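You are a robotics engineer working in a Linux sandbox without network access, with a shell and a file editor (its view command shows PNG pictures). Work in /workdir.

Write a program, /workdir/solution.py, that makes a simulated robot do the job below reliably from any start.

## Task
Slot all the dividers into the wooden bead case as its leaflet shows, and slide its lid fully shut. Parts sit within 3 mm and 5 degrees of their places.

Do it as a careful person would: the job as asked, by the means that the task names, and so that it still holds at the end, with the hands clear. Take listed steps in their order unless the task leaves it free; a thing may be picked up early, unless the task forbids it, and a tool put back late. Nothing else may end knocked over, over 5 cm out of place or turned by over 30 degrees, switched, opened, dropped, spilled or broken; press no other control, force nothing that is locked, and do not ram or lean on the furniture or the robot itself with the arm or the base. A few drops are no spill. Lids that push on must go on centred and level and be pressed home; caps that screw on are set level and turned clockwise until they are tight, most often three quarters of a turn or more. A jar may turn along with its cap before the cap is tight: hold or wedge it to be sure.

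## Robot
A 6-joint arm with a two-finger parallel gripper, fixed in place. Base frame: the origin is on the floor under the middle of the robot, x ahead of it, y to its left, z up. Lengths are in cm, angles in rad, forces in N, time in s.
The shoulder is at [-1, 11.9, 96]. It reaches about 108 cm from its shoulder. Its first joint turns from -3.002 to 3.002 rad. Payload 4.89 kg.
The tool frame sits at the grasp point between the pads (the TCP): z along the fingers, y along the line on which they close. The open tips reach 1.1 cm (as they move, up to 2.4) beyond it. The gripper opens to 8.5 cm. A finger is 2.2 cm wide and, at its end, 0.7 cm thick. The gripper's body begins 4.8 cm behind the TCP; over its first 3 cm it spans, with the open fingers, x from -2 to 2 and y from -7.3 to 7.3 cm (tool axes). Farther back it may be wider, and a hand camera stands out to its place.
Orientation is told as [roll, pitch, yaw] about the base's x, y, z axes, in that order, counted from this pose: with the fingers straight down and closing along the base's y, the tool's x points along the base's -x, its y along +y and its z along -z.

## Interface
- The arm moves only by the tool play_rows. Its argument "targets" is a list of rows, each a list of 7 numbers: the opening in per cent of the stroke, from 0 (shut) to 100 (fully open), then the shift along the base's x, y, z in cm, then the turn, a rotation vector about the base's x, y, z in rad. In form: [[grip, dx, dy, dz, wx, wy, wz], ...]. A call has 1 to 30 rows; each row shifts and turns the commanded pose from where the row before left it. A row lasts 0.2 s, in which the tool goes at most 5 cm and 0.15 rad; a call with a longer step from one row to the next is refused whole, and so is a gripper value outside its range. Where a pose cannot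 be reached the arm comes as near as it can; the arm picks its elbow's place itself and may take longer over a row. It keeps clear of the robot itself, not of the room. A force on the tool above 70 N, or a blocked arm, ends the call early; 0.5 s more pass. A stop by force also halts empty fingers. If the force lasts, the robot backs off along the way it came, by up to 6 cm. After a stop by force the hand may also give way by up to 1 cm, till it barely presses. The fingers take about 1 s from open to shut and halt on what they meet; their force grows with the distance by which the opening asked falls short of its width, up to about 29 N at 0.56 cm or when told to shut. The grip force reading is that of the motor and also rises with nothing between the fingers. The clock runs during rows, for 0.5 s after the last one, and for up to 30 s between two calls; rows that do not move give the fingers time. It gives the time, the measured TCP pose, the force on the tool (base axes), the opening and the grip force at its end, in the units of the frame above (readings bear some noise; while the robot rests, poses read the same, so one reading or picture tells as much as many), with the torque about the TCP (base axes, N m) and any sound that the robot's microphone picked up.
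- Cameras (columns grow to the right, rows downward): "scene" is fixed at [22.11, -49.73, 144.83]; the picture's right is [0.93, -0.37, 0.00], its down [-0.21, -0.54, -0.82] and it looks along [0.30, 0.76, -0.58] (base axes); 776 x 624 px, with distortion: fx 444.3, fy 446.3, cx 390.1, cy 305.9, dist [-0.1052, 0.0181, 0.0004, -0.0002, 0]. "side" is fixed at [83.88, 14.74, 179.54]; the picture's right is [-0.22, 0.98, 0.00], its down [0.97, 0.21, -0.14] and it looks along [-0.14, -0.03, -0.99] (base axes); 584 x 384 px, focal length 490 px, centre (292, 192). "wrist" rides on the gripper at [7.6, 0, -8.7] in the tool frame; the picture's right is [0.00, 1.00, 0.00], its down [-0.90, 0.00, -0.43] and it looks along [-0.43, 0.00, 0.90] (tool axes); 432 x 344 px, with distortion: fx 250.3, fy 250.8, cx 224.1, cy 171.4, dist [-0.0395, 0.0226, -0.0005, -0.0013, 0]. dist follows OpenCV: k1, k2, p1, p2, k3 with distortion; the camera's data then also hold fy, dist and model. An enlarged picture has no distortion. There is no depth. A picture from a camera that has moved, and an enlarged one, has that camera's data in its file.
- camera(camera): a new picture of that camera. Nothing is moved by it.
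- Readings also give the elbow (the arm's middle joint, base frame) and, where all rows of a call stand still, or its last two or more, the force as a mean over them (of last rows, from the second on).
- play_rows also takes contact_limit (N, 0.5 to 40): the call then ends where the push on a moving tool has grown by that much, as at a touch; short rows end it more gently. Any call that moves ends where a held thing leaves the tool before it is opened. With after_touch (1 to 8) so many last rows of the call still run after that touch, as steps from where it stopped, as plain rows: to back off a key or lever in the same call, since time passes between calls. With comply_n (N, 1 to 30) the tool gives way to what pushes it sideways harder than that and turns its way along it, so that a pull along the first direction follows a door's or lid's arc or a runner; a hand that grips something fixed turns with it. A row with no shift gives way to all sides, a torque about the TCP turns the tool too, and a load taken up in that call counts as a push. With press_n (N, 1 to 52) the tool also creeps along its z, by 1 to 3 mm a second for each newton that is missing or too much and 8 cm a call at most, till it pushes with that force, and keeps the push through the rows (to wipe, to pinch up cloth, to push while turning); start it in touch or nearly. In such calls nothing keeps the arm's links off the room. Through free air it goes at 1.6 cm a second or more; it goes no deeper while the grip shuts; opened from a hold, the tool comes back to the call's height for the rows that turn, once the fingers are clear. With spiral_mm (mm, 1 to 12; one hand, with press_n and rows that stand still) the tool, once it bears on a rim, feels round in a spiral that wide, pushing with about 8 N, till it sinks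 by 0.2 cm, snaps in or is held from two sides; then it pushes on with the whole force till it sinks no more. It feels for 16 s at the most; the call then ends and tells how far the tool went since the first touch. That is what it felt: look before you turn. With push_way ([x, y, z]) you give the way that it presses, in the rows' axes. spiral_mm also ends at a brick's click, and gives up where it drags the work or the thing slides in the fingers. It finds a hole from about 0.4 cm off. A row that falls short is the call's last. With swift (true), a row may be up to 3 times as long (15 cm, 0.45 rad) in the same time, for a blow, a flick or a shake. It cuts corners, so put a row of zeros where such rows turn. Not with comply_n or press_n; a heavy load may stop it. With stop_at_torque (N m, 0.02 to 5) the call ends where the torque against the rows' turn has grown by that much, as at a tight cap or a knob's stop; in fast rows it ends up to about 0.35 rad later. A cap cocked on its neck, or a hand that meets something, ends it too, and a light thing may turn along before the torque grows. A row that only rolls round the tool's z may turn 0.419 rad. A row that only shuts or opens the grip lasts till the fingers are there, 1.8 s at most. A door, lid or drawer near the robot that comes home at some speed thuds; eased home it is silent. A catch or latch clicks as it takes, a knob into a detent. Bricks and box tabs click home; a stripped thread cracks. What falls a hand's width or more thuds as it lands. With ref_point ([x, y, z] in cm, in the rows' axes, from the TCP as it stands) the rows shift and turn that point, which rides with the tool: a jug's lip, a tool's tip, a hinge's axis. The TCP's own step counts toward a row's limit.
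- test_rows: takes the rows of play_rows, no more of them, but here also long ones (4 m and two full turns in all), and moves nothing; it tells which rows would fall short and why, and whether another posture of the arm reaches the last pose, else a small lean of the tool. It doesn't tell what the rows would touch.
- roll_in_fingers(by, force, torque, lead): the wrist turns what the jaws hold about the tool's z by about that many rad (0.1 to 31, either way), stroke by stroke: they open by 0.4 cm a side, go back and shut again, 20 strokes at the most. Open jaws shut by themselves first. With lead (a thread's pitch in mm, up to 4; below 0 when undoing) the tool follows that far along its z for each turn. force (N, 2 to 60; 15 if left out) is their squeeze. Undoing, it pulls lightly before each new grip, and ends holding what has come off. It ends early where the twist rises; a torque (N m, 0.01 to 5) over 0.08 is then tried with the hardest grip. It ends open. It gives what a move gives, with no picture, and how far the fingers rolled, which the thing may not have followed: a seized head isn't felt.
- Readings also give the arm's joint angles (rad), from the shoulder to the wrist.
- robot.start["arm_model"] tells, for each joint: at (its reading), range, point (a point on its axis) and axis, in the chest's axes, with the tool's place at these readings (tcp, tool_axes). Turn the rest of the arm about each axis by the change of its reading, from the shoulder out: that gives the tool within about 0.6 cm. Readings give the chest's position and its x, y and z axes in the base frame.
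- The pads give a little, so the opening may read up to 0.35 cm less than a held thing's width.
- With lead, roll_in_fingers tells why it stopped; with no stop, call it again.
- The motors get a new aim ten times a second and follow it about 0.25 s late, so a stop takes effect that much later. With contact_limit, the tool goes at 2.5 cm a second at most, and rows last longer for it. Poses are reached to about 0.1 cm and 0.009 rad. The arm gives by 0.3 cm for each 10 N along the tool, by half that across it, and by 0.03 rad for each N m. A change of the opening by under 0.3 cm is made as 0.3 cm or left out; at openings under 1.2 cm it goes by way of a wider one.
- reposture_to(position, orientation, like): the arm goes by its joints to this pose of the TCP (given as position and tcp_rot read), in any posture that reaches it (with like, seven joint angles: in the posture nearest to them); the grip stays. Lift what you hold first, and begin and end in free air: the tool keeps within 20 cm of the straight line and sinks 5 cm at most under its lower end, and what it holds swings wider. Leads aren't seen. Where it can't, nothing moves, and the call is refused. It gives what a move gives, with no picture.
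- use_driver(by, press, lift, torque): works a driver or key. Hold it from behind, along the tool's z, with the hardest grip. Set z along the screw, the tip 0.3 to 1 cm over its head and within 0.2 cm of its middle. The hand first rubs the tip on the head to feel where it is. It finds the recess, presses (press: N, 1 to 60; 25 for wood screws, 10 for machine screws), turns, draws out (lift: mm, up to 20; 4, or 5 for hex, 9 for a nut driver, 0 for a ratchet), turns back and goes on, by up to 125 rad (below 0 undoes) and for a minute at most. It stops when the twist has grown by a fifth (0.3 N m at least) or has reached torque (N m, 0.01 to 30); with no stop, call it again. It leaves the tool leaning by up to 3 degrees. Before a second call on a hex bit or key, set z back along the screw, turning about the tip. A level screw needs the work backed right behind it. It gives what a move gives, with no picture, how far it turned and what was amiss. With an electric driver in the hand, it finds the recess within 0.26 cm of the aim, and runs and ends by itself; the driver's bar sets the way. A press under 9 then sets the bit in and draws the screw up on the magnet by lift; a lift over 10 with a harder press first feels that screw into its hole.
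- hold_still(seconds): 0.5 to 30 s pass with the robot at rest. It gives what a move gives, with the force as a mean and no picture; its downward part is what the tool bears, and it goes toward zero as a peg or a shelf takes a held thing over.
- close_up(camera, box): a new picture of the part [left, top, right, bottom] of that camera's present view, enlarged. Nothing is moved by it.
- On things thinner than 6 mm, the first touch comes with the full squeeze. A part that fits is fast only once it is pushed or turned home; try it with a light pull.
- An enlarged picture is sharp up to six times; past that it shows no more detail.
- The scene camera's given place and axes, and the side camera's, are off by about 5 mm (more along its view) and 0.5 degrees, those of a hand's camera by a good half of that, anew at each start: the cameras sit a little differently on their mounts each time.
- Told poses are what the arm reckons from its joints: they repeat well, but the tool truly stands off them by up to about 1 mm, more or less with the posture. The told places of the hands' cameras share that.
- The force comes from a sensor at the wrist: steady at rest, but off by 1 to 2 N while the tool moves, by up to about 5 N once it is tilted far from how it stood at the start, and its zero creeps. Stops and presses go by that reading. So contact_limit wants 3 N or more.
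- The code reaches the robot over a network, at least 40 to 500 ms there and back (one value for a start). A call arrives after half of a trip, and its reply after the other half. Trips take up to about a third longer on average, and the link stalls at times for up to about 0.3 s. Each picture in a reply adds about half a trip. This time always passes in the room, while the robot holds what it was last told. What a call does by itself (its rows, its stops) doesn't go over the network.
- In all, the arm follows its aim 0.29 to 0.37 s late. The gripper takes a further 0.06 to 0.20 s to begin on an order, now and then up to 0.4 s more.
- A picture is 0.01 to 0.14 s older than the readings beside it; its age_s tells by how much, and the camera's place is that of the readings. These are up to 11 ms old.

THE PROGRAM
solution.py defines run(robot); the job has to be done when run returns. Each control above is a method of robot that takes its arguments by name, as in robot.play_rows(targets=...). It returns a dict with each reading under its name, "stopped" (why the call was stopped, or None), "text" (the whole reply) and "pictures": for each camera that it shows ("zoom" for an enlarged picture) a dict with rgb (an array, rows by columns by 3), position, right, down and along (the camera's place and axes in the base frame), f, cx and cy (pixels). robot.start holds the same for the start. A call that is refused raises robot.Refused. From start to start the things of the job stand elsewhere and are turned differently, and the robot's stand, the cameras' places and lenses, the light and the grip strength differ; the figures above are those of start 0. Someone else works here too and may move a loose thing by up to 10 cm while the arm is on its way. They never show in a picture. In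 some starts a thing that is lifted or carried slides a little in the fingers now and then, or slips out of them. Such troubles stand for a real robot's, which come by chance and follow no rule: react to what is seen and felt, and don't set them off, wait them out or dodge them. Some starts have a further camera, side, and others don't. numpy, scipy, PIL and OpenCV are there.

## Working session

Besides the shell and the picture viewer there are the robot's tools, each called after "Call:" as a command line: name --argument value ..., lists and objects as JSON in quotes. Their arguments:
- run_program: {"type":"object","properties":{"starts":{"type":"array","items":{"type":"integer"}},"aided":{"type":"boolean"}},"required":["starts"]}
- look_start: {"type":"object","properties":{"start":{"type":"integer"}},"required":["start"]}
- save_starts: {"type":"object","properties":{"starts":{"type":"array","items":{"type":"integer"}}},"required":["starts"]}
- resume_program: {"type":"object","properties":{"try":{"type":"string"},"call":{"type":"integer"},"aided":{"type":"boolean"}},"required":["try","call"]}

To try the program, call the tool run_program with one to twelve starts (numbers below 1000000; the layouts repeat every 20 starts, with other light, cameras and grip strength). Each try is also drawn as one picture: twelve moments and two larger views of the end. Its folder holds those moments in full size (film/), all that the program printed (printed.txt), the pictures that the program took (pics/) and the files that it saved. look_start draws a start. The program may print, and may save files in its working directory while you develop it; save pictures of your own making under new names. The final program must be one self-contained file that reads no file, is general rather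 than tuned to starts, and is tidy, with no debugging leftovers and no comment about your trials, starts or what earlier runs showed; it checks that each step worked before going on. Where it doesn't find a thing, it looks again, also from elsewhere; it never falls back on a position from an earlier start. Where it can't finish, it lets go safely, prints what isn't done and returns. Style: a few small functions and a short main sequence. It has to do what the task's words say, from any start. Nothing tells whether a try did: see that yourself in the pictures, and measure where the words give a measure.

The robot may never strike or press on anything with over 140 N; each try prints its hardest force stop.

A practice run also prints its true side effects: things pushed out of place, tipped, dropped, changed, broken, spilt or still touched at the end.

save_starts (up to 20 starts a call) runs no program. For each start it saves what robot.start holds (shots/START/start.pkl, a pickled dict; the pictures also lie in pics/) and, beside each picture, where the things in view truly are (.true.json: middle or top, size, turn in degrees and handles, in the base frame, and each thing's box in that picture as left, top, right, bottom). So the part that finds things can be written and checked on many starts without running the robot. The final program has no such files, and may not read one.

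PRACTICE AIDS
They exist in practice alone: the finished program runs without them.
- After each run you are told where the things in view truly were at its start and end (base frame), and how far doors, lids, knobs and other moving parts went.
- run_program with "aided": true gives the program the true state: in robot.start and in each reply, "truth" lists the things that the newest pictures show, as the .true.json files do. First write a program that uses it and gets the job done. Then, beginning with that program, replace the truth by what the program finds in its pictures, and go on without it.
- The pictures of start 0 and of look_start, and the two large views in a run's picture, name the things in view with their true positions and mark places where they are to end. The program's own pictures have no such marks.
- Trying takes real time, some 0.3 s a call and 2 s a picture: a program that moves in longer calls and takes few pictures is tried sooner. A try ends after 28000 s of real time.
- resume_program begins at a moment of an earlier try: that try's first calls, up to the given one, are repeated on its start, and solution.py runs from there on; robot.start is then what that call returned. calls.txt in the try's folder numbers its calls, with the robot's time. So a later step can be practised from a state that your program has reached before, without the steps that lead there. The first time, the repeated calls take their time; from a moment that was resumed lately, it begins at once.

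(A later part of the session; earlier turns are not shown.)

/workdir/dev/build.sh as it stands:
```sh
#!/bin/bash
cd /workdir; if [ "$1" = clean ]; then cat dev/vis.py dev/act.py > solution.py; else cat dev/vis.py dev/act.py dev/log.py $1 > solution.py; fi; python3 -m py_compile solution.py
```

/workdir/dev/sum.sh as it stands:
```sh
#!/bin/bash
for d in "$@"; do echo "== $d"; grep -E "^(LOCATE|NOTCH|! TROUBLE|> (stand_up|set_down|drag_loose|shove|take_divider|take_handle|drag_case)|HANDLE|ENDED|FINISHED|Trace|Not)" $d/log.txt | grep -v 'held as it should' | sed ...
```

View /tmp/m.png

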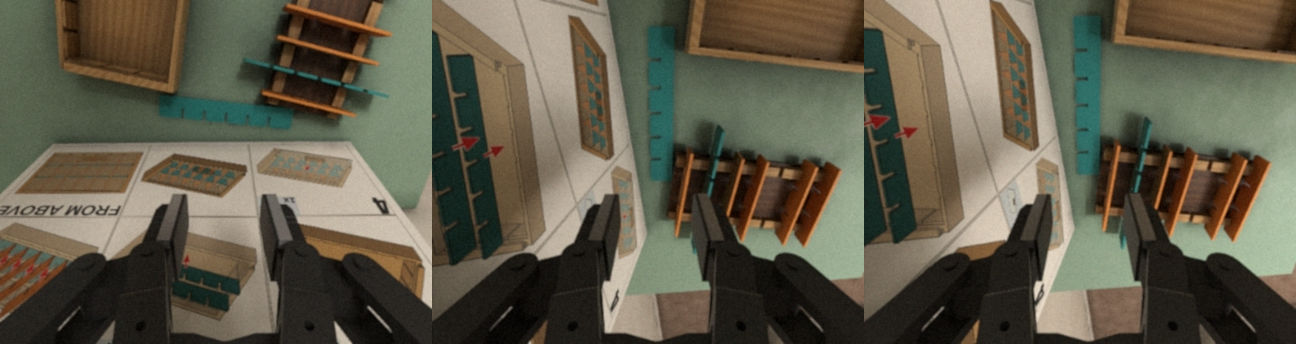

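View /workdir/runs/043_start288/film.png

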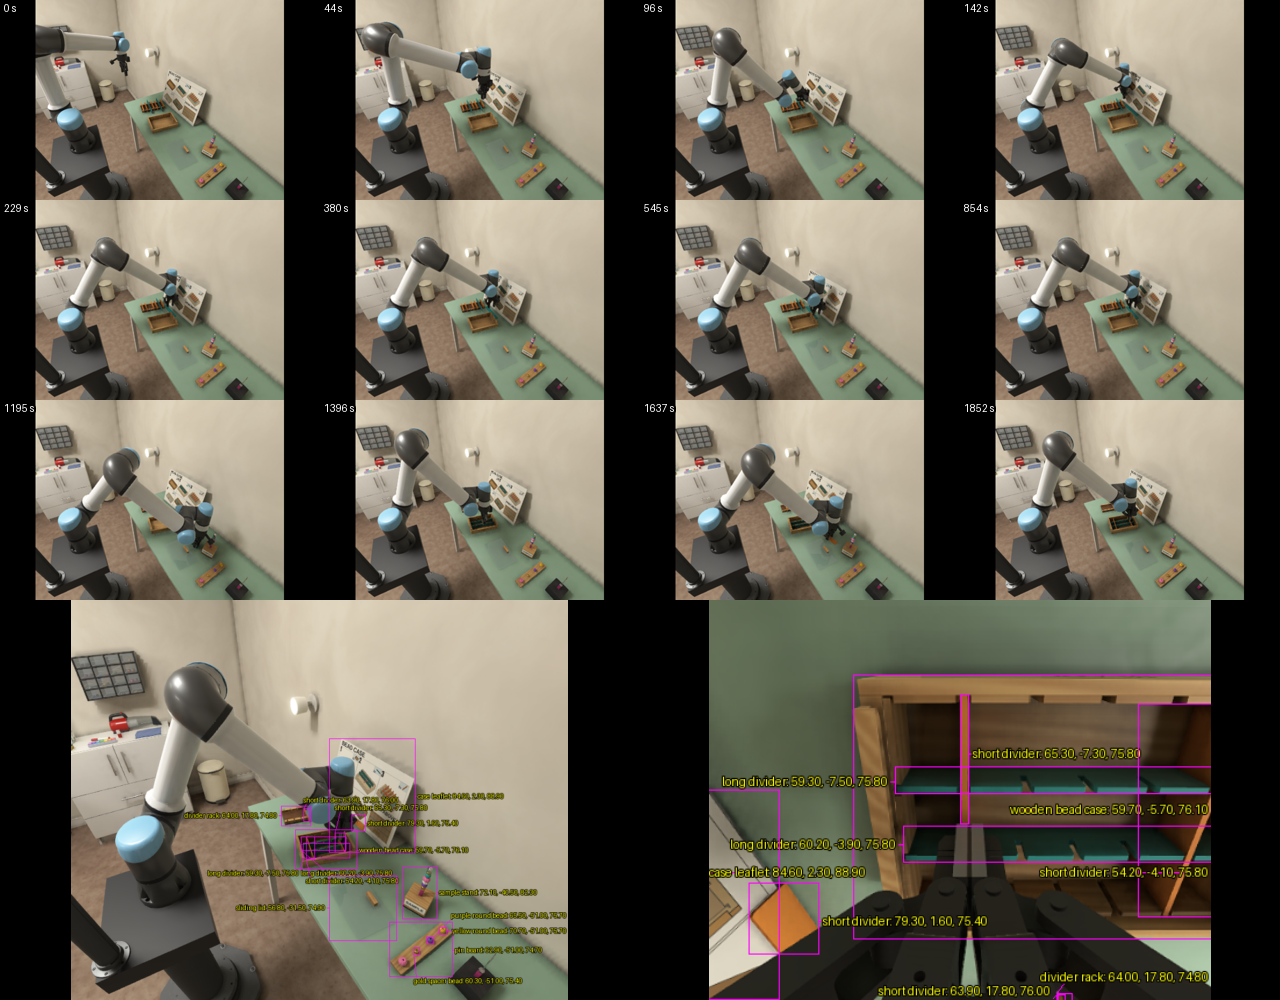

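```bash
cd /workdir && n=$(grep -n "injected" runs/043_start288/log.txt | sed -n 3p | cut -d: -f1); sed -n "$((n-8)),$((n+32))p" runs/043_start288/log.txt | cut -c1-220; for s in 285 289 292 297 298; do W=170 dev/sum.sh runs/043_start$s | grep -E "^==|LOCATE" | cut -c1-170; done; cat dev/t21.py | head -40
```

```text
  418 t1438.1 n1 [55.06, 19.64, 77.61] [0.003, -0.002, 1.348] F [0.2, -0.7, 1.0] gap 0.29 
  419 t1440.0 n5 [55.05, 19.6, 79.57] [0.003, -0.002, 1.348] F [1.1, -0.5, -0.7] gap 0.29 
< take_divider [0.39, 0.0, -3.0] [0.0, 0.0, 0.0]
  420 t1447.0 n30 [61.27, 10.74, 84.49] [0.002, 0.0, -1.541] F [0.7, -0.7, -0.1] gap 0.29 
  421 t1450.1 n11 [69.35, 1.96, 87.81] [0.555, -0.016, -1.546] F [-0.4, -1.2, 2.6] gap 0.29 
  422 t1454.2 n8 [73.55, 1.98, 81.09] [0.553, -0.016, -1.546] F [-0.8, -0.4, 1.9] gap 0.29 
  423 t1455.5 n1 [73.54, 1.97, 81.08] [0.553, -0.016, -1.546] F [-0.6, -0.2, 2.2] gap 1.68 
  424 t1456.8 n2 [69.88, 2.0, 86.96] [0.555, -0.016, -1.546] F [-0.2, -0.6, 2.2] gap 1.68 
! TROUBLE in fill_slot injected
  425 t1458.9 n6 [69.88, 1.99, 87.02] [0.0, 0.003, -1.541] F [0.8, 0.2, 0.5] gap 1.68 
Trying again: injected
> fill_slot short divider
> pick_up short divider
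> find_loose short divider
  426 t1463.8 n20 [69.85, 2.0, 99.09] [0.0, 0.002, 0.003] F [0.4, -0.9, 0.1] gap 1.68 
  427 camera  CASE [59.6, -5.6] -15.0 0
    fit case [59.72, -5.5, 74.01] [-15.2, 0.0, 0.0] d [-0.03, 0.07, 0.0] [-0.1, 0.0, 0.0] share 0.96 n [61, 46, 16] err 0.166
    search [(1.25, [73.1, 16.1], 76), (0.82, [66.8, 16.1], 76), (0.82, [67.1, 17.3], 76)]
  428 t1471.6 n22 [74.37, 15.62, 95.07] [-0.004, 0.0, 1.326] F [0.2, -1.1, 0.6] gap 1.68 
  429 camera  CASE [59.6, -5.6] -15.0 0
  430 t1473.7 n4 [63.94, 20.42, 95.08] [-0.007, 0.0, 1.326] F [1.0, -0.9, 1.1] gap 1.68 
  431 camera  CASE [59.6, -5.6] -15.0 0
  432 t1475.5 n3 [73.63, 18.04, 95.02] [0.0, 0.002, 1.326] F [0.1, -0.8, 0.7] gap 1.68 
  433 camera  CASE [59.6, -5.6] -15.0 0
LOCATE 23 short divider [72.77, 16.07, 76.94] [76.4, 0.4, -8.7] TRUE ([72.6, 15.9, 76.0], -103.0, 0)
> drag_loose short divider
  434 t1481.2 n5 [70.64, 15.9, 87.1] [-0.246, -0.058, 1.342] F [0.0, 0.2, 1.4] gap 0.0 
  435 t1482.5 n2 [71.55, 15.94, 83.2] [-0.244, -0.058, 1.342] F [0.4, -0.5, 1.5] gap 0.0 
  436 t1487.4 n30 [72.6, 15.92, 79.84] [-0.246, -0.058, 1.342] F [0.2, 0.0, 3.2] gap 0.0 stopped in row 21: the force on the tool changed b
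  437 t1491.1 n14 [71.82, 12.64, 79.86] [-0.248, -0.061, 1.342] F [0.9, 1.2, 4.3] gap 0.0 
  438 t1493.0 n5 [70.81, 12.66, 83.57] [-0.246, -0.058, 1.342] F [0.9, -0.4, 0.8] gap 0.0 
! TROUBLE in pick_up the short divider lies out of grasp
  439 t1494.5 n3 [70.73, 12.71, 84.6] [-0.002, -0.002, 1.344] F [0.8, -0.2, -0.1] gap 0.0 
Trying again: the short divider lies out of grasp
> fill_slot short divider
> pick_up short divider
> find_loose short divider
  440 t1499.2 n19 [70.8, 12.69, 99.08] [-0.002, -0.002, 0.0] F [0.8, -1.3, -0.1] gap 0.0 
  441 camera  CASE [59.6, -5.6] -15.0 0
    fit case [59.67, -5.45, 74.01] [-15.3, 0.0, 0.0] d [-0.07, 0.03, 0.0] [-0.1, 0.0, 0.0] share 0.98 n [34, 45, 15] err 0.105
    search [(1.22, [73.2, 16.0], 76), (0.78, [67.2, 16.9], 76), (0.65, [64.2, 17.8], 76)]
== runs/043_start285
LOCATE 1 [75.27, 1.62, 78.12] [-93.8, 11.8, -5.9] TRUE ([75.3, 1.3, 77.7], 86.0, 13) | top 0.28 | 
LOCATE 2 [88.17, -11.64, 74.15] [83.0, 0.0, -90.0] TRUE ([88.1, -11.9, 74.1], -96.0, 90) | > drag_loose | ! pick_up the lies out of grasp | 
LOCATE 3 [86.2, -11.73, 74.15] [82.3, 0.0, -90.0] TRUE ([86.2, -11.7, 74.1], -97.0, 90) | ! pick_up the fingers missed the | 
LOCATE 4 [86.23, -11.68, 74.16] [-97.3, -0.0, 86.0] TRUE ([86.2, -11.7, 74.1], -97.0, 90) | U 0.68 | L 0.0 | > stand_up | top 0.0 | 
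== runs/043_start289
LOCATE 1 [83.84, -0.4, 75.43] [-89.4, -1.9, -42.1] TRUE ([84.0, -0.5, 75.2], -90.0, 41) | > drag_loose | ! pick_up the lies out of grasp | 
LOCATE 2 [83.86, -0.38, 75.48] [-89.1, -2.5, -46.0] TRUE ([84.0, -0.5, 75.1], -90.0, 45) | > drag_loose | ! pick_up the lies out of grasp | 
LOCATE 3 [83.32, -0.43, 74.41] [-89.3, -1.4, 87.9] TRUE ([83.3, -0.5, 74.1], -90.0, 90) | > drag_loose | ! pick_up the lies out of grasp | 
LOCATE 4 [82.05, -0.42, 74.4] [-89.1, -0.1, -79.5] TRUE ([82.1, -0.5, 74.1], -90.0, 90) | > shove | ! pick_up the lies out of grasp | 
LOCATE 5 [82.07, -0.36, 74.62] [-89.3, -1.3, 80.7] TRUE ([82.1, -0.5, 74.1], -90.0, 90) | > shove | ! pick_up the lies out of grasp | 
LOCATE 6 [82.05, -0.63, 74.37] [-89.2, -0.5, -84.0] TRUE ([82.1, -0.7, 74.1], -90.0, 90) | > shove | ! pick_up the lies out of grasp | 
LOCATE 7 [82.06, -0.61, 74.44] [-89.0, -0.7, -81.9] TRUE ([82.1, -0.7, 74.1], -90.0, 90) | > drag_loose | ! pick_up the lies out of grasp | 
LOCATE 8 [80.07, -0.53, 74.51] [-89.0, -1.6, -84.6] TRUE ([80.1, -0.7, 74.1], -89.0, 90) | U 0.68 | L 0.01 | > stand_up | top 0.27 | 
LOCATE 9 [82.95, 2.36, 74.22] [-86.2, 0.0, -90.0] TRUE ([82.9, 2.6, 74.1], 95.0, 90) | > drag_loose | ! pick_up the lies out of grasp | 
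LOCATE 10 [81.05, 2.13, 74.22] [-85.7, 0.0, -90.0] TRUE ([81.0, 2.4, 74.1], 95.0, 90) | ! pick_up the fingers missed the | 
LOCATE 11 [81.04, 2.15, 74.22] [-85.9, 0.0, -90.0] TRUE ([81.0, 2.4, 74.1], 95.0, 90) | ! pick_up the fingers missed the | 
LOCATE 12 [81.02, 2.21, 74.22] [-86.4, 0.0, -90.0] TRUE ([81.0, 2.4, 74.1], 95.0, 90) | > drag_loose | ! pick_up the lies out of grasp | 
LOCATE 13 [79.13, 1.99, 74.22] [-86.2, 0.0, -90.0] TRUE ([79.1, 2.3, 74.1], 95.0, 90) | ! pick_up the fingers missed the | 
LOCATE 14 [79.96, 2.13, 74.22] [-84.3, 0.0, -90.0] TRUE ([80.0, 2.3, 74.1], 97.0, 90) | > set_down | ! set_down stopped in row 7: LEFT | 
LOCATE 15 [73.62, 1.86, 74.22] [-40.7, 0.0, -90.0] TRUE ([73.5, 2.0, 74.1], 141.0, 90) | > drag_loose | ! pick_up the lies out of grasp | 
LOCATE 16 [75.54, 0.46, 74.35] [-39.1, 0.4, 83.0] TRUE ([75.5, 0.5, 74.1], 141.0, 90) | > set_down | ! pick_up the isn't held upright | 
LOCATE 17 [66.01, -40.05, 74.26] [13.2, 0.7, 88.5] TRUE ([65.9, -40.2, 74.1], -168.0, 90) | U 0.0 | L 0.66 | > stand_up | top 0.0 | 
== runs/043_start292
LOCATE 1 [79.77, 15.5, 74.38] [-90.0, -1.8, 89.6] TRUE ([79.8, 15.5, 74.1], -90.0, 90) | > set_down | ! pick_up the isn't held upright | 
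LOCATE 2 [74.48, -22.0, 74.28] [84.3, -0.8, 86.4] TRUE ([74.5, -22.0, 74.1], -96.0, 90) | U 0.75 | L 0.01 | > stand_up | top 0.4 | 
LOCATE 3 [80.39, 5.04, 74.16] [89.1, 0.0, -90.0] TRUE ([80.4, 5.0, 74.1], -91.0, 90) | > drag_loose | ! pick_up the lies out of grasp | 
LOCATE 4 [79.0, 4.99, 74.16] [88.7, 0.0, -90.0] TRUE ([79.0, 4.9, 74.1], -91.0, 90) | ! pick_up the fingers missed the | 
LOCATE 5 [78.91, 5.29, 74.16] [87.8, 0.0, -90.0] TRUE ([79.0, 4.9, 74.1], -91.0, 90) | ! pick_up the fingers missed the | 
LOCATE 6 [78.9, 5.32, 74.16] [87.3, 0.0, -90.0] TRUE ([79.0, 4.9, 74.1], -91.0, 90) | > drag_loose | ! pick_up the lies out of grasp | 
LOCATE 7 [77.06, 5.35, 74.16] [88.1, 0.0, -90.0] TRUE ([77.1, 5.0, 74.1], -91.0, 90) | ! pick_up the fingers missed the | 
LOCATE 8 [76.03, 5.17, 74.24] [-87.3, 0.0, -83.3] TRUE ([76.1, 5.2, 74.1], -86.0, 90) | ! pick_up the fingers missed the | 
LOCATE 9 [75.61, 5.24, 74.34] [-80.7, 0.0, 79.0] TRUE ([75.7, 5.3, 74.1], -81.0, 90) | > drag_loose | ! pick_up the lies out of grasp | 
LOCATE 10 [75.31, 7.61, 74.09] [-80.5, -0.0, 89.7] TRUE ([75.3, 7.7, 74.1], -81.0, 90) | > set_down | ! pick_up the isn't held upright | 
LOCATE 11 [73.95, -21.08, 74.21] [83.4, 0.0, -84.3] TRUE ([74.0, -21.2, 74.1], 84.0, 90) | U 0.0 | L 0.74 | > stand_up | top 0.0 | 
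== runs/043_start297
LOCATE 1 [75.97, 6.92, 74.48] [87.0, -1.2, -78.7] TRUE ([76.0, 7.0, 74.1], 88.0, 90) | > drag_loose | ! pick_up the lies out of grasp | 
LOCATE 2 [74.6, 7.07, 74.45] [87.1, -1.4, -79.5] TRUE ([74.7, 7.1, 74.1], 88.0, 90) | > drag_loose | ! pick_up the lies out of grasp | 
LOCATE 3 [72.71, 7.18, 74.33] [87.0, -0.6, -79.4] TRUE ([72.7, 7.2, 74.1], 88.0, 90) | U 0.0 | L 0.71 | > stand_up | top 0.4 | 
LOCATE 4 [75.56, 18.27, 74.07] [83.8, 0.0, -90.0] TRUE ([75.6, 18.1, 74.1], 85.0, 90) | > drag_loose | ! pick_up the lies out of grasp | 
LOCATE 5 [73.69, 18.33, 74.07] [83.8, 0.0, -90.0] TRUE ([73.8, 18.3, 74.1], 85.0, 90) | ! pick_up the fingers missed the | 
LOCATE 6 [73.79, 18.3, 74.07] [84.1, 0.0, -90.0] TRUE ([73.8, 18.3, 74.1], 85.0, 90) | > set_down | ! set_down stopped in row 22: LEFT | 
LOCATE 7 [69.55, 12.23, 74.11] [-29.2, 0.1, -85.1] TRUE ([69.6, 12.3, 74.1], -28.0, 90) | U 0.0 | L 0.62 | > stand_up | ! true_up the has slipped out of the fingers | 
LOCATE 8 [61.42, 8.18, 79.74] [-26.5, 1.4, 3.4] TRUE ([61.5, 8.2, 79.6], -25.0, 0) | top 0.0 | 
== runs/043_start298
LOCATE 1 [86.68, 8.24, 75.44] [90.1, -1.2, 25.3] TRUE ([86.8, 8.2, 75.4], 90.0, 22) | > drag_loose | ! pick_up the lies out of grasp | 
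LOCATE 2 [86.8, 8.27, 75.5] [-90.1, -0.9, -33.8] TRUE ([86.8, 8.2, 75.3], 90.0, 32) | > drag_loose | ! pick_up the lies out of grasp | 
LOCATE 3 [86.82, 8.28, 75.43] [89.5, -1.8, 35.6] TRUE ([86.9, 8.2, 75.2], 89.0, 36) | > drag_loose | ! pick_up the lies out of grasp | 
LOCATE 4 [86.86, 8.19, 75.34] [89.4, -1.9, 43.8] TRUE ([86.9, 8.2, 75.1], 89.0, 46) | > drag_loose | ! pick_up the lies out of grasp | 
LOCATE 5 [85.78, 8.2, 74.54] [88.6, -1.9, -83.0] TRUE ([85.7, 8.3, 74.1], 89.0, 90) | > drag_loose | ! pick_up the lies out of grasp | 
LOCATE 6 [83.92, 8.29, 74.55] [88.1, -1.7, -80.9] TRUE ([83.8, 8.4, 74.1], 88.0, 90) | ! pick_up the fingers missed the | 
LOCATE 7 [83.89, 8.33, 74.48] [87.9, -0.9, -79.7] TRUE ([83.8, 8.4, 74.1], 88.0, 90) | > set_down | ! set_down stopped in row 5: LEFT | 
LOCATE 8 [80.07, 8.49, 74.31] [89.9, -1.3, -89.5] TRUE ([80.0, 8.5, 74.1], 90.0, 90) | U 0.0 | L 0.68 | > stand_up | top 0.26 | 
LOCATE 9 [84.91, -13.22, 74.27] [-95.2, -0.0, 82.8] TRUE ([84.9, -13.2, 74.1], -95.0, 90) | > shove | ! pick_up the lies out of grasp | 
LOCATE 10 [84.92, -12.89, 74.17] [84.5, 0.0, -90.0] TRUE ([84.9, -13.2, 74.1], -95.0, 90) | > drag_loose | ! pick_up the lies out of grasp | 
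LOCATE 11 [82.92, -13.08, 74.27] [-95.3, 0.1, 83.4] TRUE ([82.9, -13.1, 74.1], -95.0, 90) | U 0.65 | L 0.0 | > stand_up | top 0.0 | 
import sys,glob
sys.path.insert(0,'dev')
from t17 import *
def one(f):
    x=load(f)
    if not x: return None
    shape,views,d,t=x
    p=locate(views,shape,d['known'],d['rough'],d['table'])
    return f[5:8]+f[-6:-4],np.round(score(d['pose'],t),1).tolist(),np.round(score(p,t),1).tolist()
if __name__=='__main__':
    R=[r for r in Pool(2).map(one,sorted(glob.glob('runs/04*/stray*.pkl')+glob.glob('runs/031*/stray*.pkl'))) if r]
    print(len(R))
    for r in R:
        if abs(r[2][2])>9 or r[2][0]>0.4 or abs(r[2][1])>0.5: print(r)
```

```bash
cd /workdir && dev/build.sh clean && awk 'length>120' solution.py | wc -l && wc -l solution.py && grep -nE "open\(|pickle|truth|print\(" solution.py; python3 -m pyflakes solution.py 2>&1 | head; cp solution.py dev/clean_v10.py; cp dev/act.py dev/act_v10.py; cp dev/vis.py dev/vis_v10.py
```

```text
0
1362 solution.py
1339:            print(f'Trying again: {trouble}')
1344:    print(f"Not done: {missing} of {len(SLOTS)} dividers aren't in, and the lid isn't shut ({trouble}).")
1362:        print("Not done: the rack isn't back in its place.")
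python3.13: No module named pyflakes
```

Call:
run_program --starts '[310,311,312,313,314,315,316,317,318,319]'

```text
start 310: the program ran to its end; ended at 856 s after 325 calls; force stops 0; side effects: none; picture: runs/044_start310/film.png
truly, at the start (base frame, cm): wooden bead case middle [67.3, 10.7, 76.1], turned -12.0 degrees; long divider middle [66.1, 30.1, 76.0], turned -76.0 degrees; long divider middle [74.8, 32.3, 76.0], turned -76.0 degrees; short divider middle [60.3, 28.5, 76.0], turned -76.0 degrees; short divider middle [63.2, 29.3, 76.0], turned -76.0 degrees; short divider middle [69.0, 30.8, 76.0], turned -76.0 degrees; short divider middle [71.9, 31.6, 76.0], turned -76.0 degrees; short divider middle [77.7, 33.1, 76.0], turned -76.0 degrees; sliding lid middle [68.4, -14.8, 74.9], turned 8.0 degrees; pink melon bead middle [60.1, -41.0, 75.8], turned -90.0 degrees; gold spacer bead middle [65.3, -41.0, 75.4], turned -90.0 degrees; pin board middle [67.9, -41.0, 74.7], turned -90.0 degrees
truly, at the end (base frame, cm): wooden bead case middle [67.4, 11.1, 76.1], turned -13.0 degrees; long divider middle [67.8, 12.9, 75.8], turned -13.0 degrees; long divider middle [67.0, 9.2, 75.8], turned -13.0 degrees; short divider middle [61.7, 12.4, 75.8], turned 77.0 degrees; short divider middle [73.0, 9.7, 75.8], turned 77.0 degrees; short divider middle [64.6, 11.7, 75.8], turned 77.0 degrees; short divider middle [70.2, 10.4, 75.8], turned 77.0 degrees; short divider middle [67.4, 11.0, 75.8], turned 77.0 degrees; sliding lid middle [67.3, 10.8, 78.2], turned -13.0 degrees; case leaflet middle [89.1, 10.0, 88.9], turned -90.0 degrees; divider rack middle [68.5, 30.7, 74.8], turned -77.0 degrees; sample stand middle [77.1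, -30.5, 82.3], turned -70.0 degrees

start 311: the program ran to its end; ended at 1027 s after 502 calls; force stops 0; side effects: none; picture: runs/044_start311/film.png
truly, at the start (base frame, cm): wooden bead case middle [79.7, 13.4, 76.1], turned -83.0 degrees; long divider middle [73.6, 39.8, 76.0], turned -93.0 degrees; long divider middle [82.6, 39.3, 76.0], turned -93.0 degrees; short divider middle [67.6, 40.1, 76.0], turned -93.0 degrees; short divider middle [70.6, 39.9, 76.0], turned -93.0 degrees; short divider middle [76.6, 39.6, 76.0], turned -93.0 degrees; short divider middle [79.6, 39.4, 76.0], turned -93.0 degrees; short divider middle [85.6, 39.1, 76.0], turned -93.0 degrees; sliding lid middle [68.6, -14.0, 74.9], turned 116.0 degrees
truly, at the end (base frame, cm): wooden bead case middle [80.9, 14.3, 76.1], turned -85.0 degrees; long divider middle [82.8, 14.4, 75.8], turned 96.0 degrees; long divider middle [79.0, 14.1, 75.8], turned 95.0 degrees; short divider middle [80.4, 20.0, 75.8], turned -175.0 degrees; short divider middle [81.5, 8.5, 75.8], turned -175.0 degrees; short divider middle [80.6, 17.1, 75.8], turned -175.0 degrees; short divider middle [81.1, 11.4, 75.8], turned -175.0 degrees; short divider middle [80.9, 14.3, 75.8], turned -175.0 degrees; sliding lid middle [80.6, 14.3, 78.2], turned -85.0 degrees; case leaflet middle [97.9, 17.4, 88.9], turned -92.0 degrees; divider rack middle [76.4, 39.6, 74.8], turned -94.0 degrees
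Trying again: stopped in row 6: the held thing left the tool; the commanded pose is now the measured one
Trying again: the long divider isn't held as it should be
Trying again: the long divider isn't held as it should be
Trying again: the long divider isn't held as it should be
Trying again: stopped in row 8: the held thing left the tool; the commanded pose is now the measured one
Trying again: the short divider isn't held as it should be
Trying again: the short divider isn't held as it should be
Trying again: the short divider isn't held as it should be
Trying again: the short divider lies out of grasp
Trying again: the fingers missed the short divider
Trying again: the fingers missed the short divider
Trying again: the short divider lies out of grasp
Trying again: the short divider lies out of grasp
Trying again: the short divider isn't held upright

start 312: the program ran to its end; ended at 749 s after 351 calls; force stops 0; side effects: none; picture: runs/044_start312/film.png
truly, at the start (base frame, cm): wooden bead case middle [64.6, 1.8, 76.1], turned -144.0 degrees; long divider middle [61.5, 31.0, 76.0], turned -109.0 degrees; long divider middle [70.0, 28.0, 76.0], turned -109.0 degrees; short divider middle [55.8, 32.9, 76.0], turned -109.0 degrees; short divider middle [58.7, 31.9, 76.0], turned -109.0 degrees; short divider middle [64.3, 30.0, 76.0], turned -109.0 degrees; short divider middle [67.2, 29.0, 76.0], turned -109.0 degrees; short divider middle [72.8, 27.1, 76.0], turned -109.0 degrees; sliding lid middle [60.2, -27.1, 74.9], turned 135.0 degrees; divider rack middle [64.3, 30.0, 74.8], turned -109.0 degrees
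truly, at the end (base frame, cm): wooden bead case middle [64.8, 1.2, 76.1], turned -143.0 degrees; long divider middle [66.0, -0.3, 75.8], turned -143.0 degrees; long divider middle [63.7, 2.7, 75.8], turned -143.0 degrees; short divider middle [69.5, 4.7, 75.8], turned 127.0 degrees; short divider middle [60.1, -2.2, 75.8], turned 127.0 degrees; short divider middle [67.1, 3.0, 75.8], turned 127.0 degrees; short divider middle [62.5, -0.5, 75.8], turned 127.0 degrees; short divider middle [64.8, 1.2, 75.8], turned 127.0 degrees; sliding lid middle [64.6, 1.4, 78.2], turned -143.0 degrees; case leaflet middle [87.8, 0.1, 88.9], turned -89.0 degrees; divider rack middle [64.2, 30.0, 74.8], turned -109.0 degrees

start 313: the program ran to its end; ended at 752 s after 349 calls; force stops 0; side effects: none; picture: runs/044_start313/film.png
truly, at the start (base frame, cm): wooden bead case middle [60.1, 9.3, 76.1], turned 99.0 degrees; long divider middle [66.3, 32.8, 76.0], turned -64.0 degrees; long divider middle [74.4, 36.7, 76.0], turned -64.0 degrees; short divider middle [60.9, 30.2, 76.0], turned -64.0 degrees; short divider middle [63.6, 31.5, 76.0], turned -64.0 degrees; short divider middle [69.0, 34.1, 76.0], turned -64.0 degrees; short divider middle [71.7, 35.4, 76.0], turned -64.0 degrees; short divider middle [77.1, 38.0, 76.0], turned -64.0 degrees; sliding lid middle [56.2, -20.3, 74.9], turned 94.0 degrees; case leaflet middle [82.7, 1.1, 88.9], turned -90.0 degrees; sample stand middle [72.1, -30.5, 82.3], turned -70.0 degrees
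truly, at the end (base frame, cm): wooden bead case middle [53.7, 9.4, 76.1], turned 85.0 degrees; long divider middle [51.8, 9.5, 75.8], turned -95.0 degrees; long divider middle [55.6, 9.2, 75.8], turned -95.0 degrees; short divider middle [53.1, 3.6, 75.8], turned -5.0 degrees; short divider middle [54.2, 15.1, 75.8], turned -5.0 degrees; short divider middle [53.4, 6.5, 75.8], turned -5.0 degrees; short divider middle [54.0, 12.3, 75.8], turned -5.0 degrees; short divider middle [53.6, 9.4, 75.8], turned -6.0 degrees; sliding lid middle [53.9, 9.4, 78.2], turned 85.0 degrees; case leaflet middle [82.7, 1.1, 88.9], turned -90.0 degrees; divider rack middle [69.0, 34.1, 74.8], turned -65.0 degrees

start 314: the program ran to its end; ended at 5020 s after 2910 calls; force stops 0; side effects: bc short1 on the floor; picture: runs/044_start314/film.png
truly, at the start (base frame, cm): wooden bead case middle [61.6, 11.1, 76.1], turned 0.0 degrees; long divider middle [58.0, 30.8, 76.0], turned -95.0 degrees; long divider middle [66.9, 30.0, 76.0], turned -95.0 degrees; short divider middle [52.0, 31.3, 76.0], turned -95.0 degrees; short divider middle [55.0, 31.1, 76.0], turned -95.0 degrees; short divider middle [61.0, 30.5, 76.0], turned -95.0 degrees; short divider middle [64.0, 30.3, 76.0], turned -95.0 degrees; short divider middle [69.9, 29.8, 76.0], turned -95.0 degrees; sliding lid middle [64.5, -11.7, 74.9], turned -34.0 degrees; pink melon bead middle [60.1, -41.0, 75.8], turned -90.0 degrees
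truly, at the end (base frame, cm): wooden bead case middle [61.1, -3.3, 76.4], turned 14.0 degrees; long divider middle [60.6, -1.5, 76.1], turned -166.0 degrees; long divider middle [61.5, -5.1, 76.1], turned -166.0 degrees; short divider middle [19.1, -91.4, 0.1], turned -108.0 degrees; short divider middle [66.7, -1.9, 76.1], turned 104.0 degrees; short divider middle [62.0, -19.3, 74.3], turned -33.0 degrees; short divider middle [64.7, 34.4, 76.0], turned -97.0 degrees; short divider middle [55.4, -4.7, 76.1], turned 104.0 degrees; sliding lid middle [64.7, -12.4, 74.9], turned -33.0 degrees; sample stand middle [77.1, -30.5, 82.3], turned -70.0 degrees; pink melon bead middle [60.1, -41.0, 75.8], turned -90.0 degrees; gold spacer bead middle [65.3, -41.0, 75.4], turned -90.0 degrees; pin board middle [67.9, -41.0, 74.7], turned -90.0 degrees; purple round bead middle [70.5, -41.0, 75.7], turned -90.0 degrees; yellow round bead middle [75.7, -41.0, 75.7], turned -90.0 degrees; bare pen middle [71.1, -54.0, 82.2], turned -90.0 degrees
slots
Trying again: the short divider has caught on top of its slots
Trying again: the short divider has caught on top of its slots
Trying again: stopped in row 30: the held thing left the tool; the commanded pose is now the measured one
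Trying again: the short divider has caught on top of its slots
Trying again: the short divider has caught on top of its slots
Trying again: the short divider has caught on top of its slots
Trying again: the short divider has caught on top of its slots
Trying again: stopped in row 14: the held thing left the tool; the commanded pose is now the measured one
Trying again: the short divider has caught on top of its slots
Trying again: the short divider has caught on top of its slots
Trying again: the short divider has caught on top of its slots
Trying again: the short divider has caught on top of its slots
Trying again: the short divider has caught on top of its slots
Trying again: the short divider has caught on top of its slots
Trying again: the short divider has caught on top of its slots
Trying again: the short divider has caught on top of its slots
Trying again: the short divider has caught on top of its slots
Trying again: the short divider has caught on top of its slots
Trying again: the short divider has caught on top of its slots
Trying again: the short divider has caught on top of its slots
Trying again: stopped in row 29: the held thing left the tool; the commanded pose is now the measured one
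Trying again: stopped in row 8: the held thing left the tool; the commanded pose is now the measured one
Trying again: the short divider isn't held as it should be
Trying again: the short divider isn't held as it should be
Trying again: the short divider isn't held as it should be
Trying again: the short divider has caught on top of its slots
Trying again: the short divider has caught on top of its slots
Trying again: the short divider has caught on top of its slots
Trying again: the short divider has caught on top of its slots
Trying again: the short divider has caught on top of its slots
Trying again: the short divider has caught on top of its slots
Trying again: the short divider has caught on top of its slots
Trying again: the short divider has caught on top of its slots
Trying again: stopped in row 8: the held thing left the tool; the commanded pose is now the measured one
Trying again: the fingers missed the short divider
Not done: 3 of 7 dividers aren't in, and the lid isn't shut (the fingers missed the short divider).

start 315: the program ran to its end; ended at 747 s after 348 calls; force stops 0; side effects: none; picture: runs/044_start315/film.png
truly, at the start (base frame, cm): wooden bead case middle [61.7, 9.2, 76.1], turned -158.0 degrees; long divider middle [71.5, 34.2, 76.0], turned -91.0 degrees; long divider middle [80.5, 34.1, 76.0], turned -91.0 degrees; short divider middle [65.5, 34.3, 76.0], turned -91.0 degrees; short divider middle [68.5, 34.3, 76.0], turned -91.0 degrees; short divider middle [74.5, 34.2, 76.0], turned -91.0 degrees; short divider middle [77.5, 34.1, 76.0], turned -91.0 degrees; short divider middle [83.5, 34.0, 76.0], turned -91.0 degrees; sliding lid middle [62.8, -12.1, 74.9], turned 12.0 degrees; divider rack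 middle [74.5, 34.2, 74.8], turned -91.0 degrees
truly, at the end (base frame, cm): wooden bead case middle [61.7, 8.8, 76.1], turned -158.0 degrees; long divider middle [62.5, 7.1, 75.8], turned 22.0 degrees; long divider middle [61.0, 10.6, 75.8], turned 22.0 degrees; short divider middle [67.1, 11.0, 75.8], turned -68.0 degrees; short divider middle [56.4, 6.7, 75.8], turned -68.0 degrees; short divider middle [64.5, 9.9, 75.8], turned -68.0 degrees; short divider middle [59.1, 7.7, 75.8], turned -68.0 degrees; short divider middle [61.7, 8.8, 75.8], turned -68.0 degrees; sliding lid middle [61.6, 9.1, 78.2], turned -158.0 degrees; case leaflet middle [83.0, 1.0, 88.9], turned -83.0 degrees; divider rack middle [73.9, 34.1, 74.8], turned -92.0 degrees

start 316: the program ran to its end; ended at 711 s after 340 calls; force stops 0; side effects: none; picture: runs/044_start316/film.png
truly, at the start (base frame, cm): wooden bead case middle [66.7, 8.6, 76.1], turned -3.0 degrees; long divider middle [59.6, 28.9, 76.0], turned -101.0 degrees; long divider middle [68.5, 27.1, 76.0], turned -101.0 degrees; short divider middle [53.7, 30.1, 76.0], turned -101.0 degrees; short divider middle [56.7, 29.5, 76.0], turned -101.0 degrees; short divider middle [62.6, 28.3, 76.0], turned -101.0 degrees; short divider middle [65.5, 27.7, 76.0], turned -101.0 degrees; short divider middle [71.4, 26.5, 76.0], turned -101.0 degrees; sliding lid middle [60.0, -15.3, 74.9], turned 111.0 degrees; pink melon bead middle [60.1, -41.0, 75.8], turned -90.0 degrees; sample stand middle [77.1, -30.5, 82.3], turned -70.0 degrees
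truly, at the end (base frame, cm): wooden bead case middle [66.6, 9.2, 76.1], turned -3.0 degrees; long divider middle [66.7, 11.1, 75.8], turned 177.0 degrees; long divider middle [66.5, 7.3, 75.8], turned 177.0 degrees; short divider middle [60.8, 9.5, 75.8], turned -93.0 degrees; short divider middle [72.4, 8.9, 75.8], turned -93.0 degrees; short divider middle [63.7, 9.3, 75.8], turned -93.0 degrees; short divider middle [69.5, 9.0, 75.8], turned -93.0 degrees; short divider middle [66.6, 9.2, 75.8], turned -93.0 degrees; sliding lid middle [66.6, 8.9, 78.2], turned -3.0 degrees; case leaflet middle [88.3, 9.2, 88.9], turned -88.0 degrees; divider rack middle [62.6, 28.3, 74.8], turned -101.0 degrees; sample stand middle [77.1, -30.5, 82.3], turned -70.0 degrees
Trying again: the short divider has caught on top of its slots

start 317: the program ran to its end; ended at 859 s after 344 calls; force stops 0; side effects: none; picture: runs/044_start317/film.png
truly, at the start (base frame, cm): wooden bead case middle [60.9, 1.3, 76.1], turned -69.0 degrees; long divider middle [54.1, 31.3, 76.0], turned -61.0 degrees; long divider middle [62.0, 35.7, 76.0], turned -61.0 degrees; short divider middle [48.9, 28.4, 76.0], turned -61.0 degrees; short divider middle [51.5, 29.9, 76.0], turned -61.0 degrees; short divider middle [56.7, 32.8, 76.0], turned -61.0 degrees; short divider middle [59.3, 34.3, 76.0], turned -61.0 degrees; short divider middle [64.6, 37.2, 76.0], turned -61.0 degrees; sliding lid middle [54.7, -25.2, 74.9], turned 73.0 degrees; sample stand middle [72.1, -30.5, 82.3], turned -70.0 degrees; case leaflet middle [83.2, 17.4, 88.9], turned -92.0 degrees; purple round bead middle [65.5, -41.0, 75.7], turned -90.0 degrees; gold spacer bead middle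 [60.3, -41.0, 75.4], turned -90.0 degrees; pink melon bead middle [55.1, -41.0, 75.8], turned -90.0 degrees; pin board middle [62.9, -41.0, 74.7], turned -90.0 degrees; yellow round bead middle [70.7, -41.0, 75.7], turned -90.0 degrees
truly, at the end (base frame, cm): wooden bead case middle [56.8, 5.5, 76.1], turned -69.0 degrees; long divider middle [58.6, 6.2, 75.8], turned -69.0 degrees; long divider middle [55.0, 4.8, 75.8], turned -69.0 degrees; short divider middle [54.7, 10.9, 75.8], turned 21.0 degrees; short divider middle [58.9, 0.0, 75.8], turned 21.0 degrees; short divider middle [55.7, 8.2, 75.8], turned 21.0 degrees; short divider middle [57.9, 2.8, 75.8], turned 21.0 degrees; short divider middle [56.8, 5.4, 75.8], turned 21.0 degrees; sliding lid middle [56.5, 5.4, 78.2], turned -69.0 degrees; case leaflet middle [83.2, 17.4, 88.9], turned -92.0 degrees; divider rack middle [56.6, 32.7, 74.8], turned -60.0 degrees; sample stand middle [72.1, -30.5, 82.3], turned -70.0 degrees
Trying again: the views of the case disagree

start 318: the program ran to its end; ended at 772 s after 354 calls; force stops 0; side effects: none; picture: runs/044_start318/film.png
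truly, at the start (base frame, cm): wooden bead case middle [69.7, -2.4, 76.1], turned 133.0 degrees; long divider middle [69.6, 25.2, 76.0], turned -83.0 degrees; long divider middle [78.5, 26.3, 76.0], turned -83.0 degrees; short divider middle [63.6, 24.4, 76.0], turned -83.0 degrees; short divider middle [66.6, 24.8, 76.0], turned -83.0 degrees; short divider middle [72.6, 25.6, 76.0], turned -83.0 degrees; short divider middle [75.5, 25.9, 76.0], turned -83.0 degrees; short divider middle [81.5, 26.7, 76.0], turned -83.0 degrees; sliding lid middle [68.0, -31.6, 74.9], turned -81.0 degrees; case leaflet middle [92.2, 0.5, 88.9], turned -90.0 degrees; sample stand middle [82.1, -40.5, 82.3], turned -70.0 degrees; gold spacer bead middle [70.3, -51.0, 75.4], turned -90.0 degrees
truly, at the end (base frame, cm): wooden bead case middle [65.7, -2.7, 76.1], turned 146.0 degrees; long divider middle [64.6, -4.2, 75.8], turned -34.0 degrees; long divider middle [66.7, -1.1, 75.8], turned -34.0 degrees; short divider middle [70.5, -5.9, 75.8], turned 56.0 degrees; short divider middle [60.9, 0.6, 75.8], turned 56.0 degrees; short divider middle [68.1, -4.3, 75.8], turned 56.0 degrees; short divider middle [63.3, -1.0, 75.8], turned 56.0 degrees; short divider middle [65.6, -2.7, 75.8], turned 56.0 degrees; sliding lid middle [65.9, -2.5, 78.2], turned 146.0 degrees; case leaflet middle [92.2, 0.5, 88.9], turned -90.0 degrees; divider rack middle [72.6, 25.5, 74.8], turned -84.0 degrees

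start 319: the program ran to its end; ended at 802 s after 346 calls; force stops 0; side effects: none; picture: runs/044_start319/film.png
truly, at the start (base frame, cm): wooden bead case middle [79.3, 10.5, 76.1], turned -20.0 degrees; long divider middle [82.7, 31.4, 76.0], turned -92.0 degrees; long divider middle [91.7, 31.2, 76.0], turned -92.0 degrees; short divider middle [76.7, 31.6, 76.0], turned -92.0 degrees; short divider middle [79.7, 31.5, 76.0], turned -92.0 degrees; short divider middle [85.7, 31.3, 76.0], turned -92.0 degrees; short divider middle [88.7, 31.2, 76.0], turned -92.0 degrees; short divider middle [94.7, 31.1, 76.0], turned -92.0 degrees; sliding lid middle [85.3, -7.3, 74.9], turned 1.0 degrees
truly, at the end (base frame, cm): wooden bead case middle [79.5, 11.1, 76.1], turned -21.0 degrees; long divider middle [80.2, 12.9, 75.8], turned -21.0 degrees; long divider middle [78.8, 9.3, 75.8], turned -21.0 degrees; short divider middle [74.0, 13.1, 75.8], turned -111.0 degrees; short divider middle [84.9, 9.0, 75.8], turned -111.0 degrees; short divider middle [76.7, 12.1, 75.8], turned 70.0 degrees; short divider middle [82.2, 10.1, 75.8], turned 69.0 degrees; short divider middle [79.5, 11.1, 75.8], turned -111.0 degrees; sliding lid middle [79.4, 10.8, 78.2], turned -21.0 degrees; case leaflet middle [104.1, 10.0, 88.9], turned -90.0 degrees; divider rack middle [84.6, 31.3, 74.8], turned -92.0 degrees; sample stand middle [92.1, -30.5, 82.3], turned -70.0 degrees
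```

View /workdir/runs/044_start314/film.png

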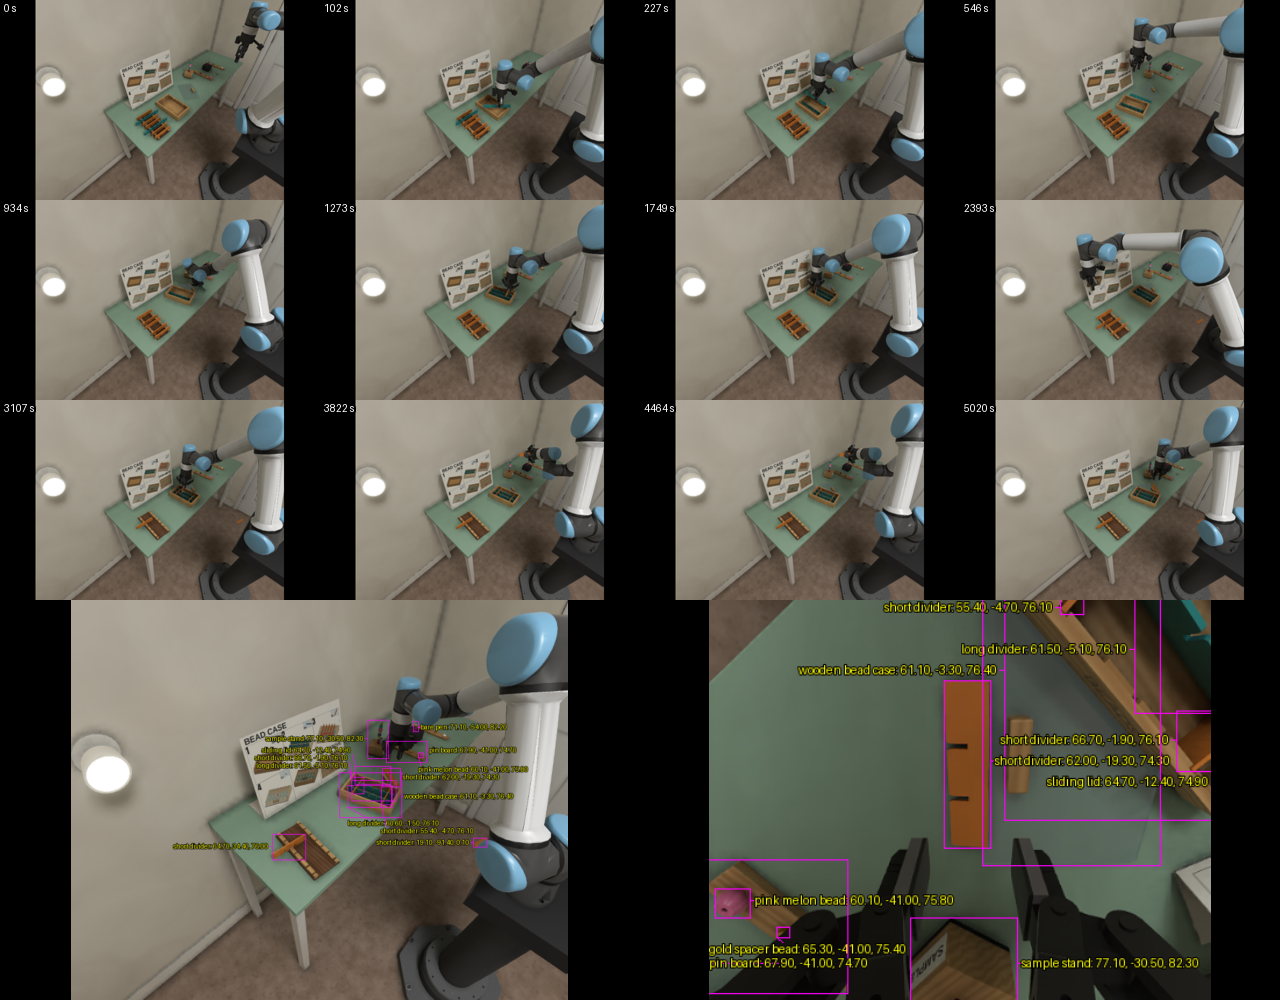

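```bash
cd /workdir; ls runs/044_start314; cat runs/044_start314/printed.txt | cut -c1-90 | uniq -c | head -70; head -5 runs/044_start314/calls.txt; ls runs/044_start314/pics | wc -l; ls runs/044_start314/pics | head
```

```text
calls.txt
film
film.png
pics
printed.txt
solution.py
      2 Trying again: the long divider has caught on top of its slots
      1 Trying again: the long divider stopped 1.7 cm above the floor
      1 Trying again: the case is not in sight
      2 Trying again: the long divider has caught on top of its slots
      1 Trying again: stopped in row 9: the held thing left the tool; the commanded pose is now th
      2 Trying again: the fingers missed the long divider
      1 Trying again: the long divider lies out of grasp
      1 Trying again: the long divider isn't held upright
      2 Trying again: the long divider has caught on top of its slots
      1 Trying again: the long divider stopped 1.6 cm above the floor
      1 Trying again: the case is not in sight
      1 Trying again: the long divider isn't held upright
      4 Trying again: the long divider has caught on top of its slots
      1 Trying again: stopped in row 8: the held thing left the tool; the commanded pose is now th
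      1 Trying again: the long divider has caught on top of its slots
      3 Trying again: the short divider has caught on top of its slots
      1 Trying again: the short divider isn't seated
      1 Trying again: the short divider has caught on top of its slots
      1 Trying again: the short divider isn't seated
      2 Trying again: the short divider has caught on top of its slots
      2 Trying again: the short divider isn't seated
      2 Trying again: stopped in row 5: the held thing left the tool; the commanded pose is now th
      3 Trying again: the short divider has caught on top of its slots
      2 Trying again: the short divider isn't seated
      2 Trying again: the short divider has caught on top of its slots
      1 Trying again: the short divider isn't seated
      6 Trying again: the short divider has caught on top of its slots
      2 Trying again: the short divider isn't seated
      4 Trying again: the short divider has caught on top of its slots
      1 Trying again: stopped in row 11: the held thing left the tool; the commanded pose is now t
      3 Trying again: the short divider lies out of grasp
      1 Trying again: the short divider isn't held upright
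      8 Trying again: the short divider has caught on top of its slots
      1 Trying again: stopped in row 4: the held thing left the tool; the commanded pose is now th
      4 Trying again: the short divider has caught on top of its slots
      1 Trying again: stopped in row 21: the held thing left the tool; the commanded pose is now t
     24 Trying again: the short divider has caught on top of its slots
      1 Trying again: stopped in row 30: the held thing left the tool; the commanded pose is now t
      4 Trying again: the short divider has caught on top of its slots
      1 Trying again: stopped in row 14: the held thing left the tool; the commanded pose is now t
     12 Trying again: the short divider has caught on top of its slots
      1 Trying again: stopped in row 29: the held thing left the tool; the commanded pose is now t
      1 Trying again: stopped in row 8: the held thing left the tool; the commanded pose is now th
      3 Trying again: the short divider isn't held as it should be
      8 Trying again: the short divider has caught on top of its slots
      1 Trying again: stopped in row 8: the held thing left the tool; the commanded pose is now th
      1 Trying again: the fingers missed the short divider
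      1 Not done: 3 of 7 dividers aren't in, and the lid isn't shut (the fingers missed the short 
1 1.9 s play_rows
2 3.3 s play_rows
3 3.4 s camera
4 5.8 s play_rows
5 5.8 s camera
1460
000_scene.json
000_scene.png
000_side.json
000_side.png
000_wrist.json
000_wrist.png
003_wrist.json
003_wrist.png
006_wrist.json
006_wrist.png
```

```bash
cd /workdir && cat > dev/inj_two.py <<'E'
SLOTS = SLOTS[:2]
def shut_lid(bench): pass
_persist = persist
def persist(bench, tries, step, *a): return _persist(bench, min(tries, 4) if step is not fill_slot else 1, step, *a)
E
dev/build.sh dev/inj_two.py
```

```text
(no output)
```

Call:
run_program --starts '[314]' --aided true

```text
start 314: the program ran to its end; ended at 86 s after 45 calls; force stops 0; side effects: none; picture: runs/045_start314/film.png
truly, at the start (base frame, cm): wooden bead case middle [61.6, 11.1, 76.1], turned 0.0 degrees; long divider middle [58.0, 30.8, 76.0], turned -95.0 degrees; long divider middle [66.9, 30.0, 76.0], turned -95.0 degrees; short divider middle [52.0, 31.3, 76.0], turned -95.0 degrees; short divider middle [55.0, 31.1, 76.0], turned -95.0 degrees; short divider middle [61.0, 30.5, 76.0], turned -95.0 degrees; short divider middle [64.0, 30.3, 76.0], turned -95.0 degrees; short divider middle [69.9, 29.8, 76.0], turned -95.0 degrees; sliding lid middle [64.5, -11.7, 74.9], turned -34.0 degrees; pink melon bead middle [60.1, -41.0, 75.8], turned -90.0 degrees
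truly, at the end (base frame, cm): wooden bead case middle [61.6, 11.1, 76.1], turned 0.0 degrees; long divider middle [58.0, 30.8, 76.0], turned -95.0 degrees; long divider middle [67.0, 30.0, 76.0], turned -95.0 degrees; short divider middle [52.0, 31.3, 76.0], turned -95.0 degrees; short divider middle [55.0, 31.1, 76.0], turned -95.0 degrees; short divider middle [61.0, 30.5, 76.0], turned -95.0 degrees; short divider middle [64.0, 30.3, 76.0], turned -95.0 degrees; short divider middle [70.0, 29.7, 76.0], turned -95.0 degrees; sliding lid middle [64.5, -11.7, 74.9], turned -34.0 degrees; divider rack middle [61.0, 30.5, 74.8], turned -95.0 degrees; case leaflet middle [84.8, 10.9, 88.9], turned -93.0 degrees
Not done: 2 of 2 dividers aren't in, and the lid isn't shut (the long divider isn't held as it should be).
4 troubles
```

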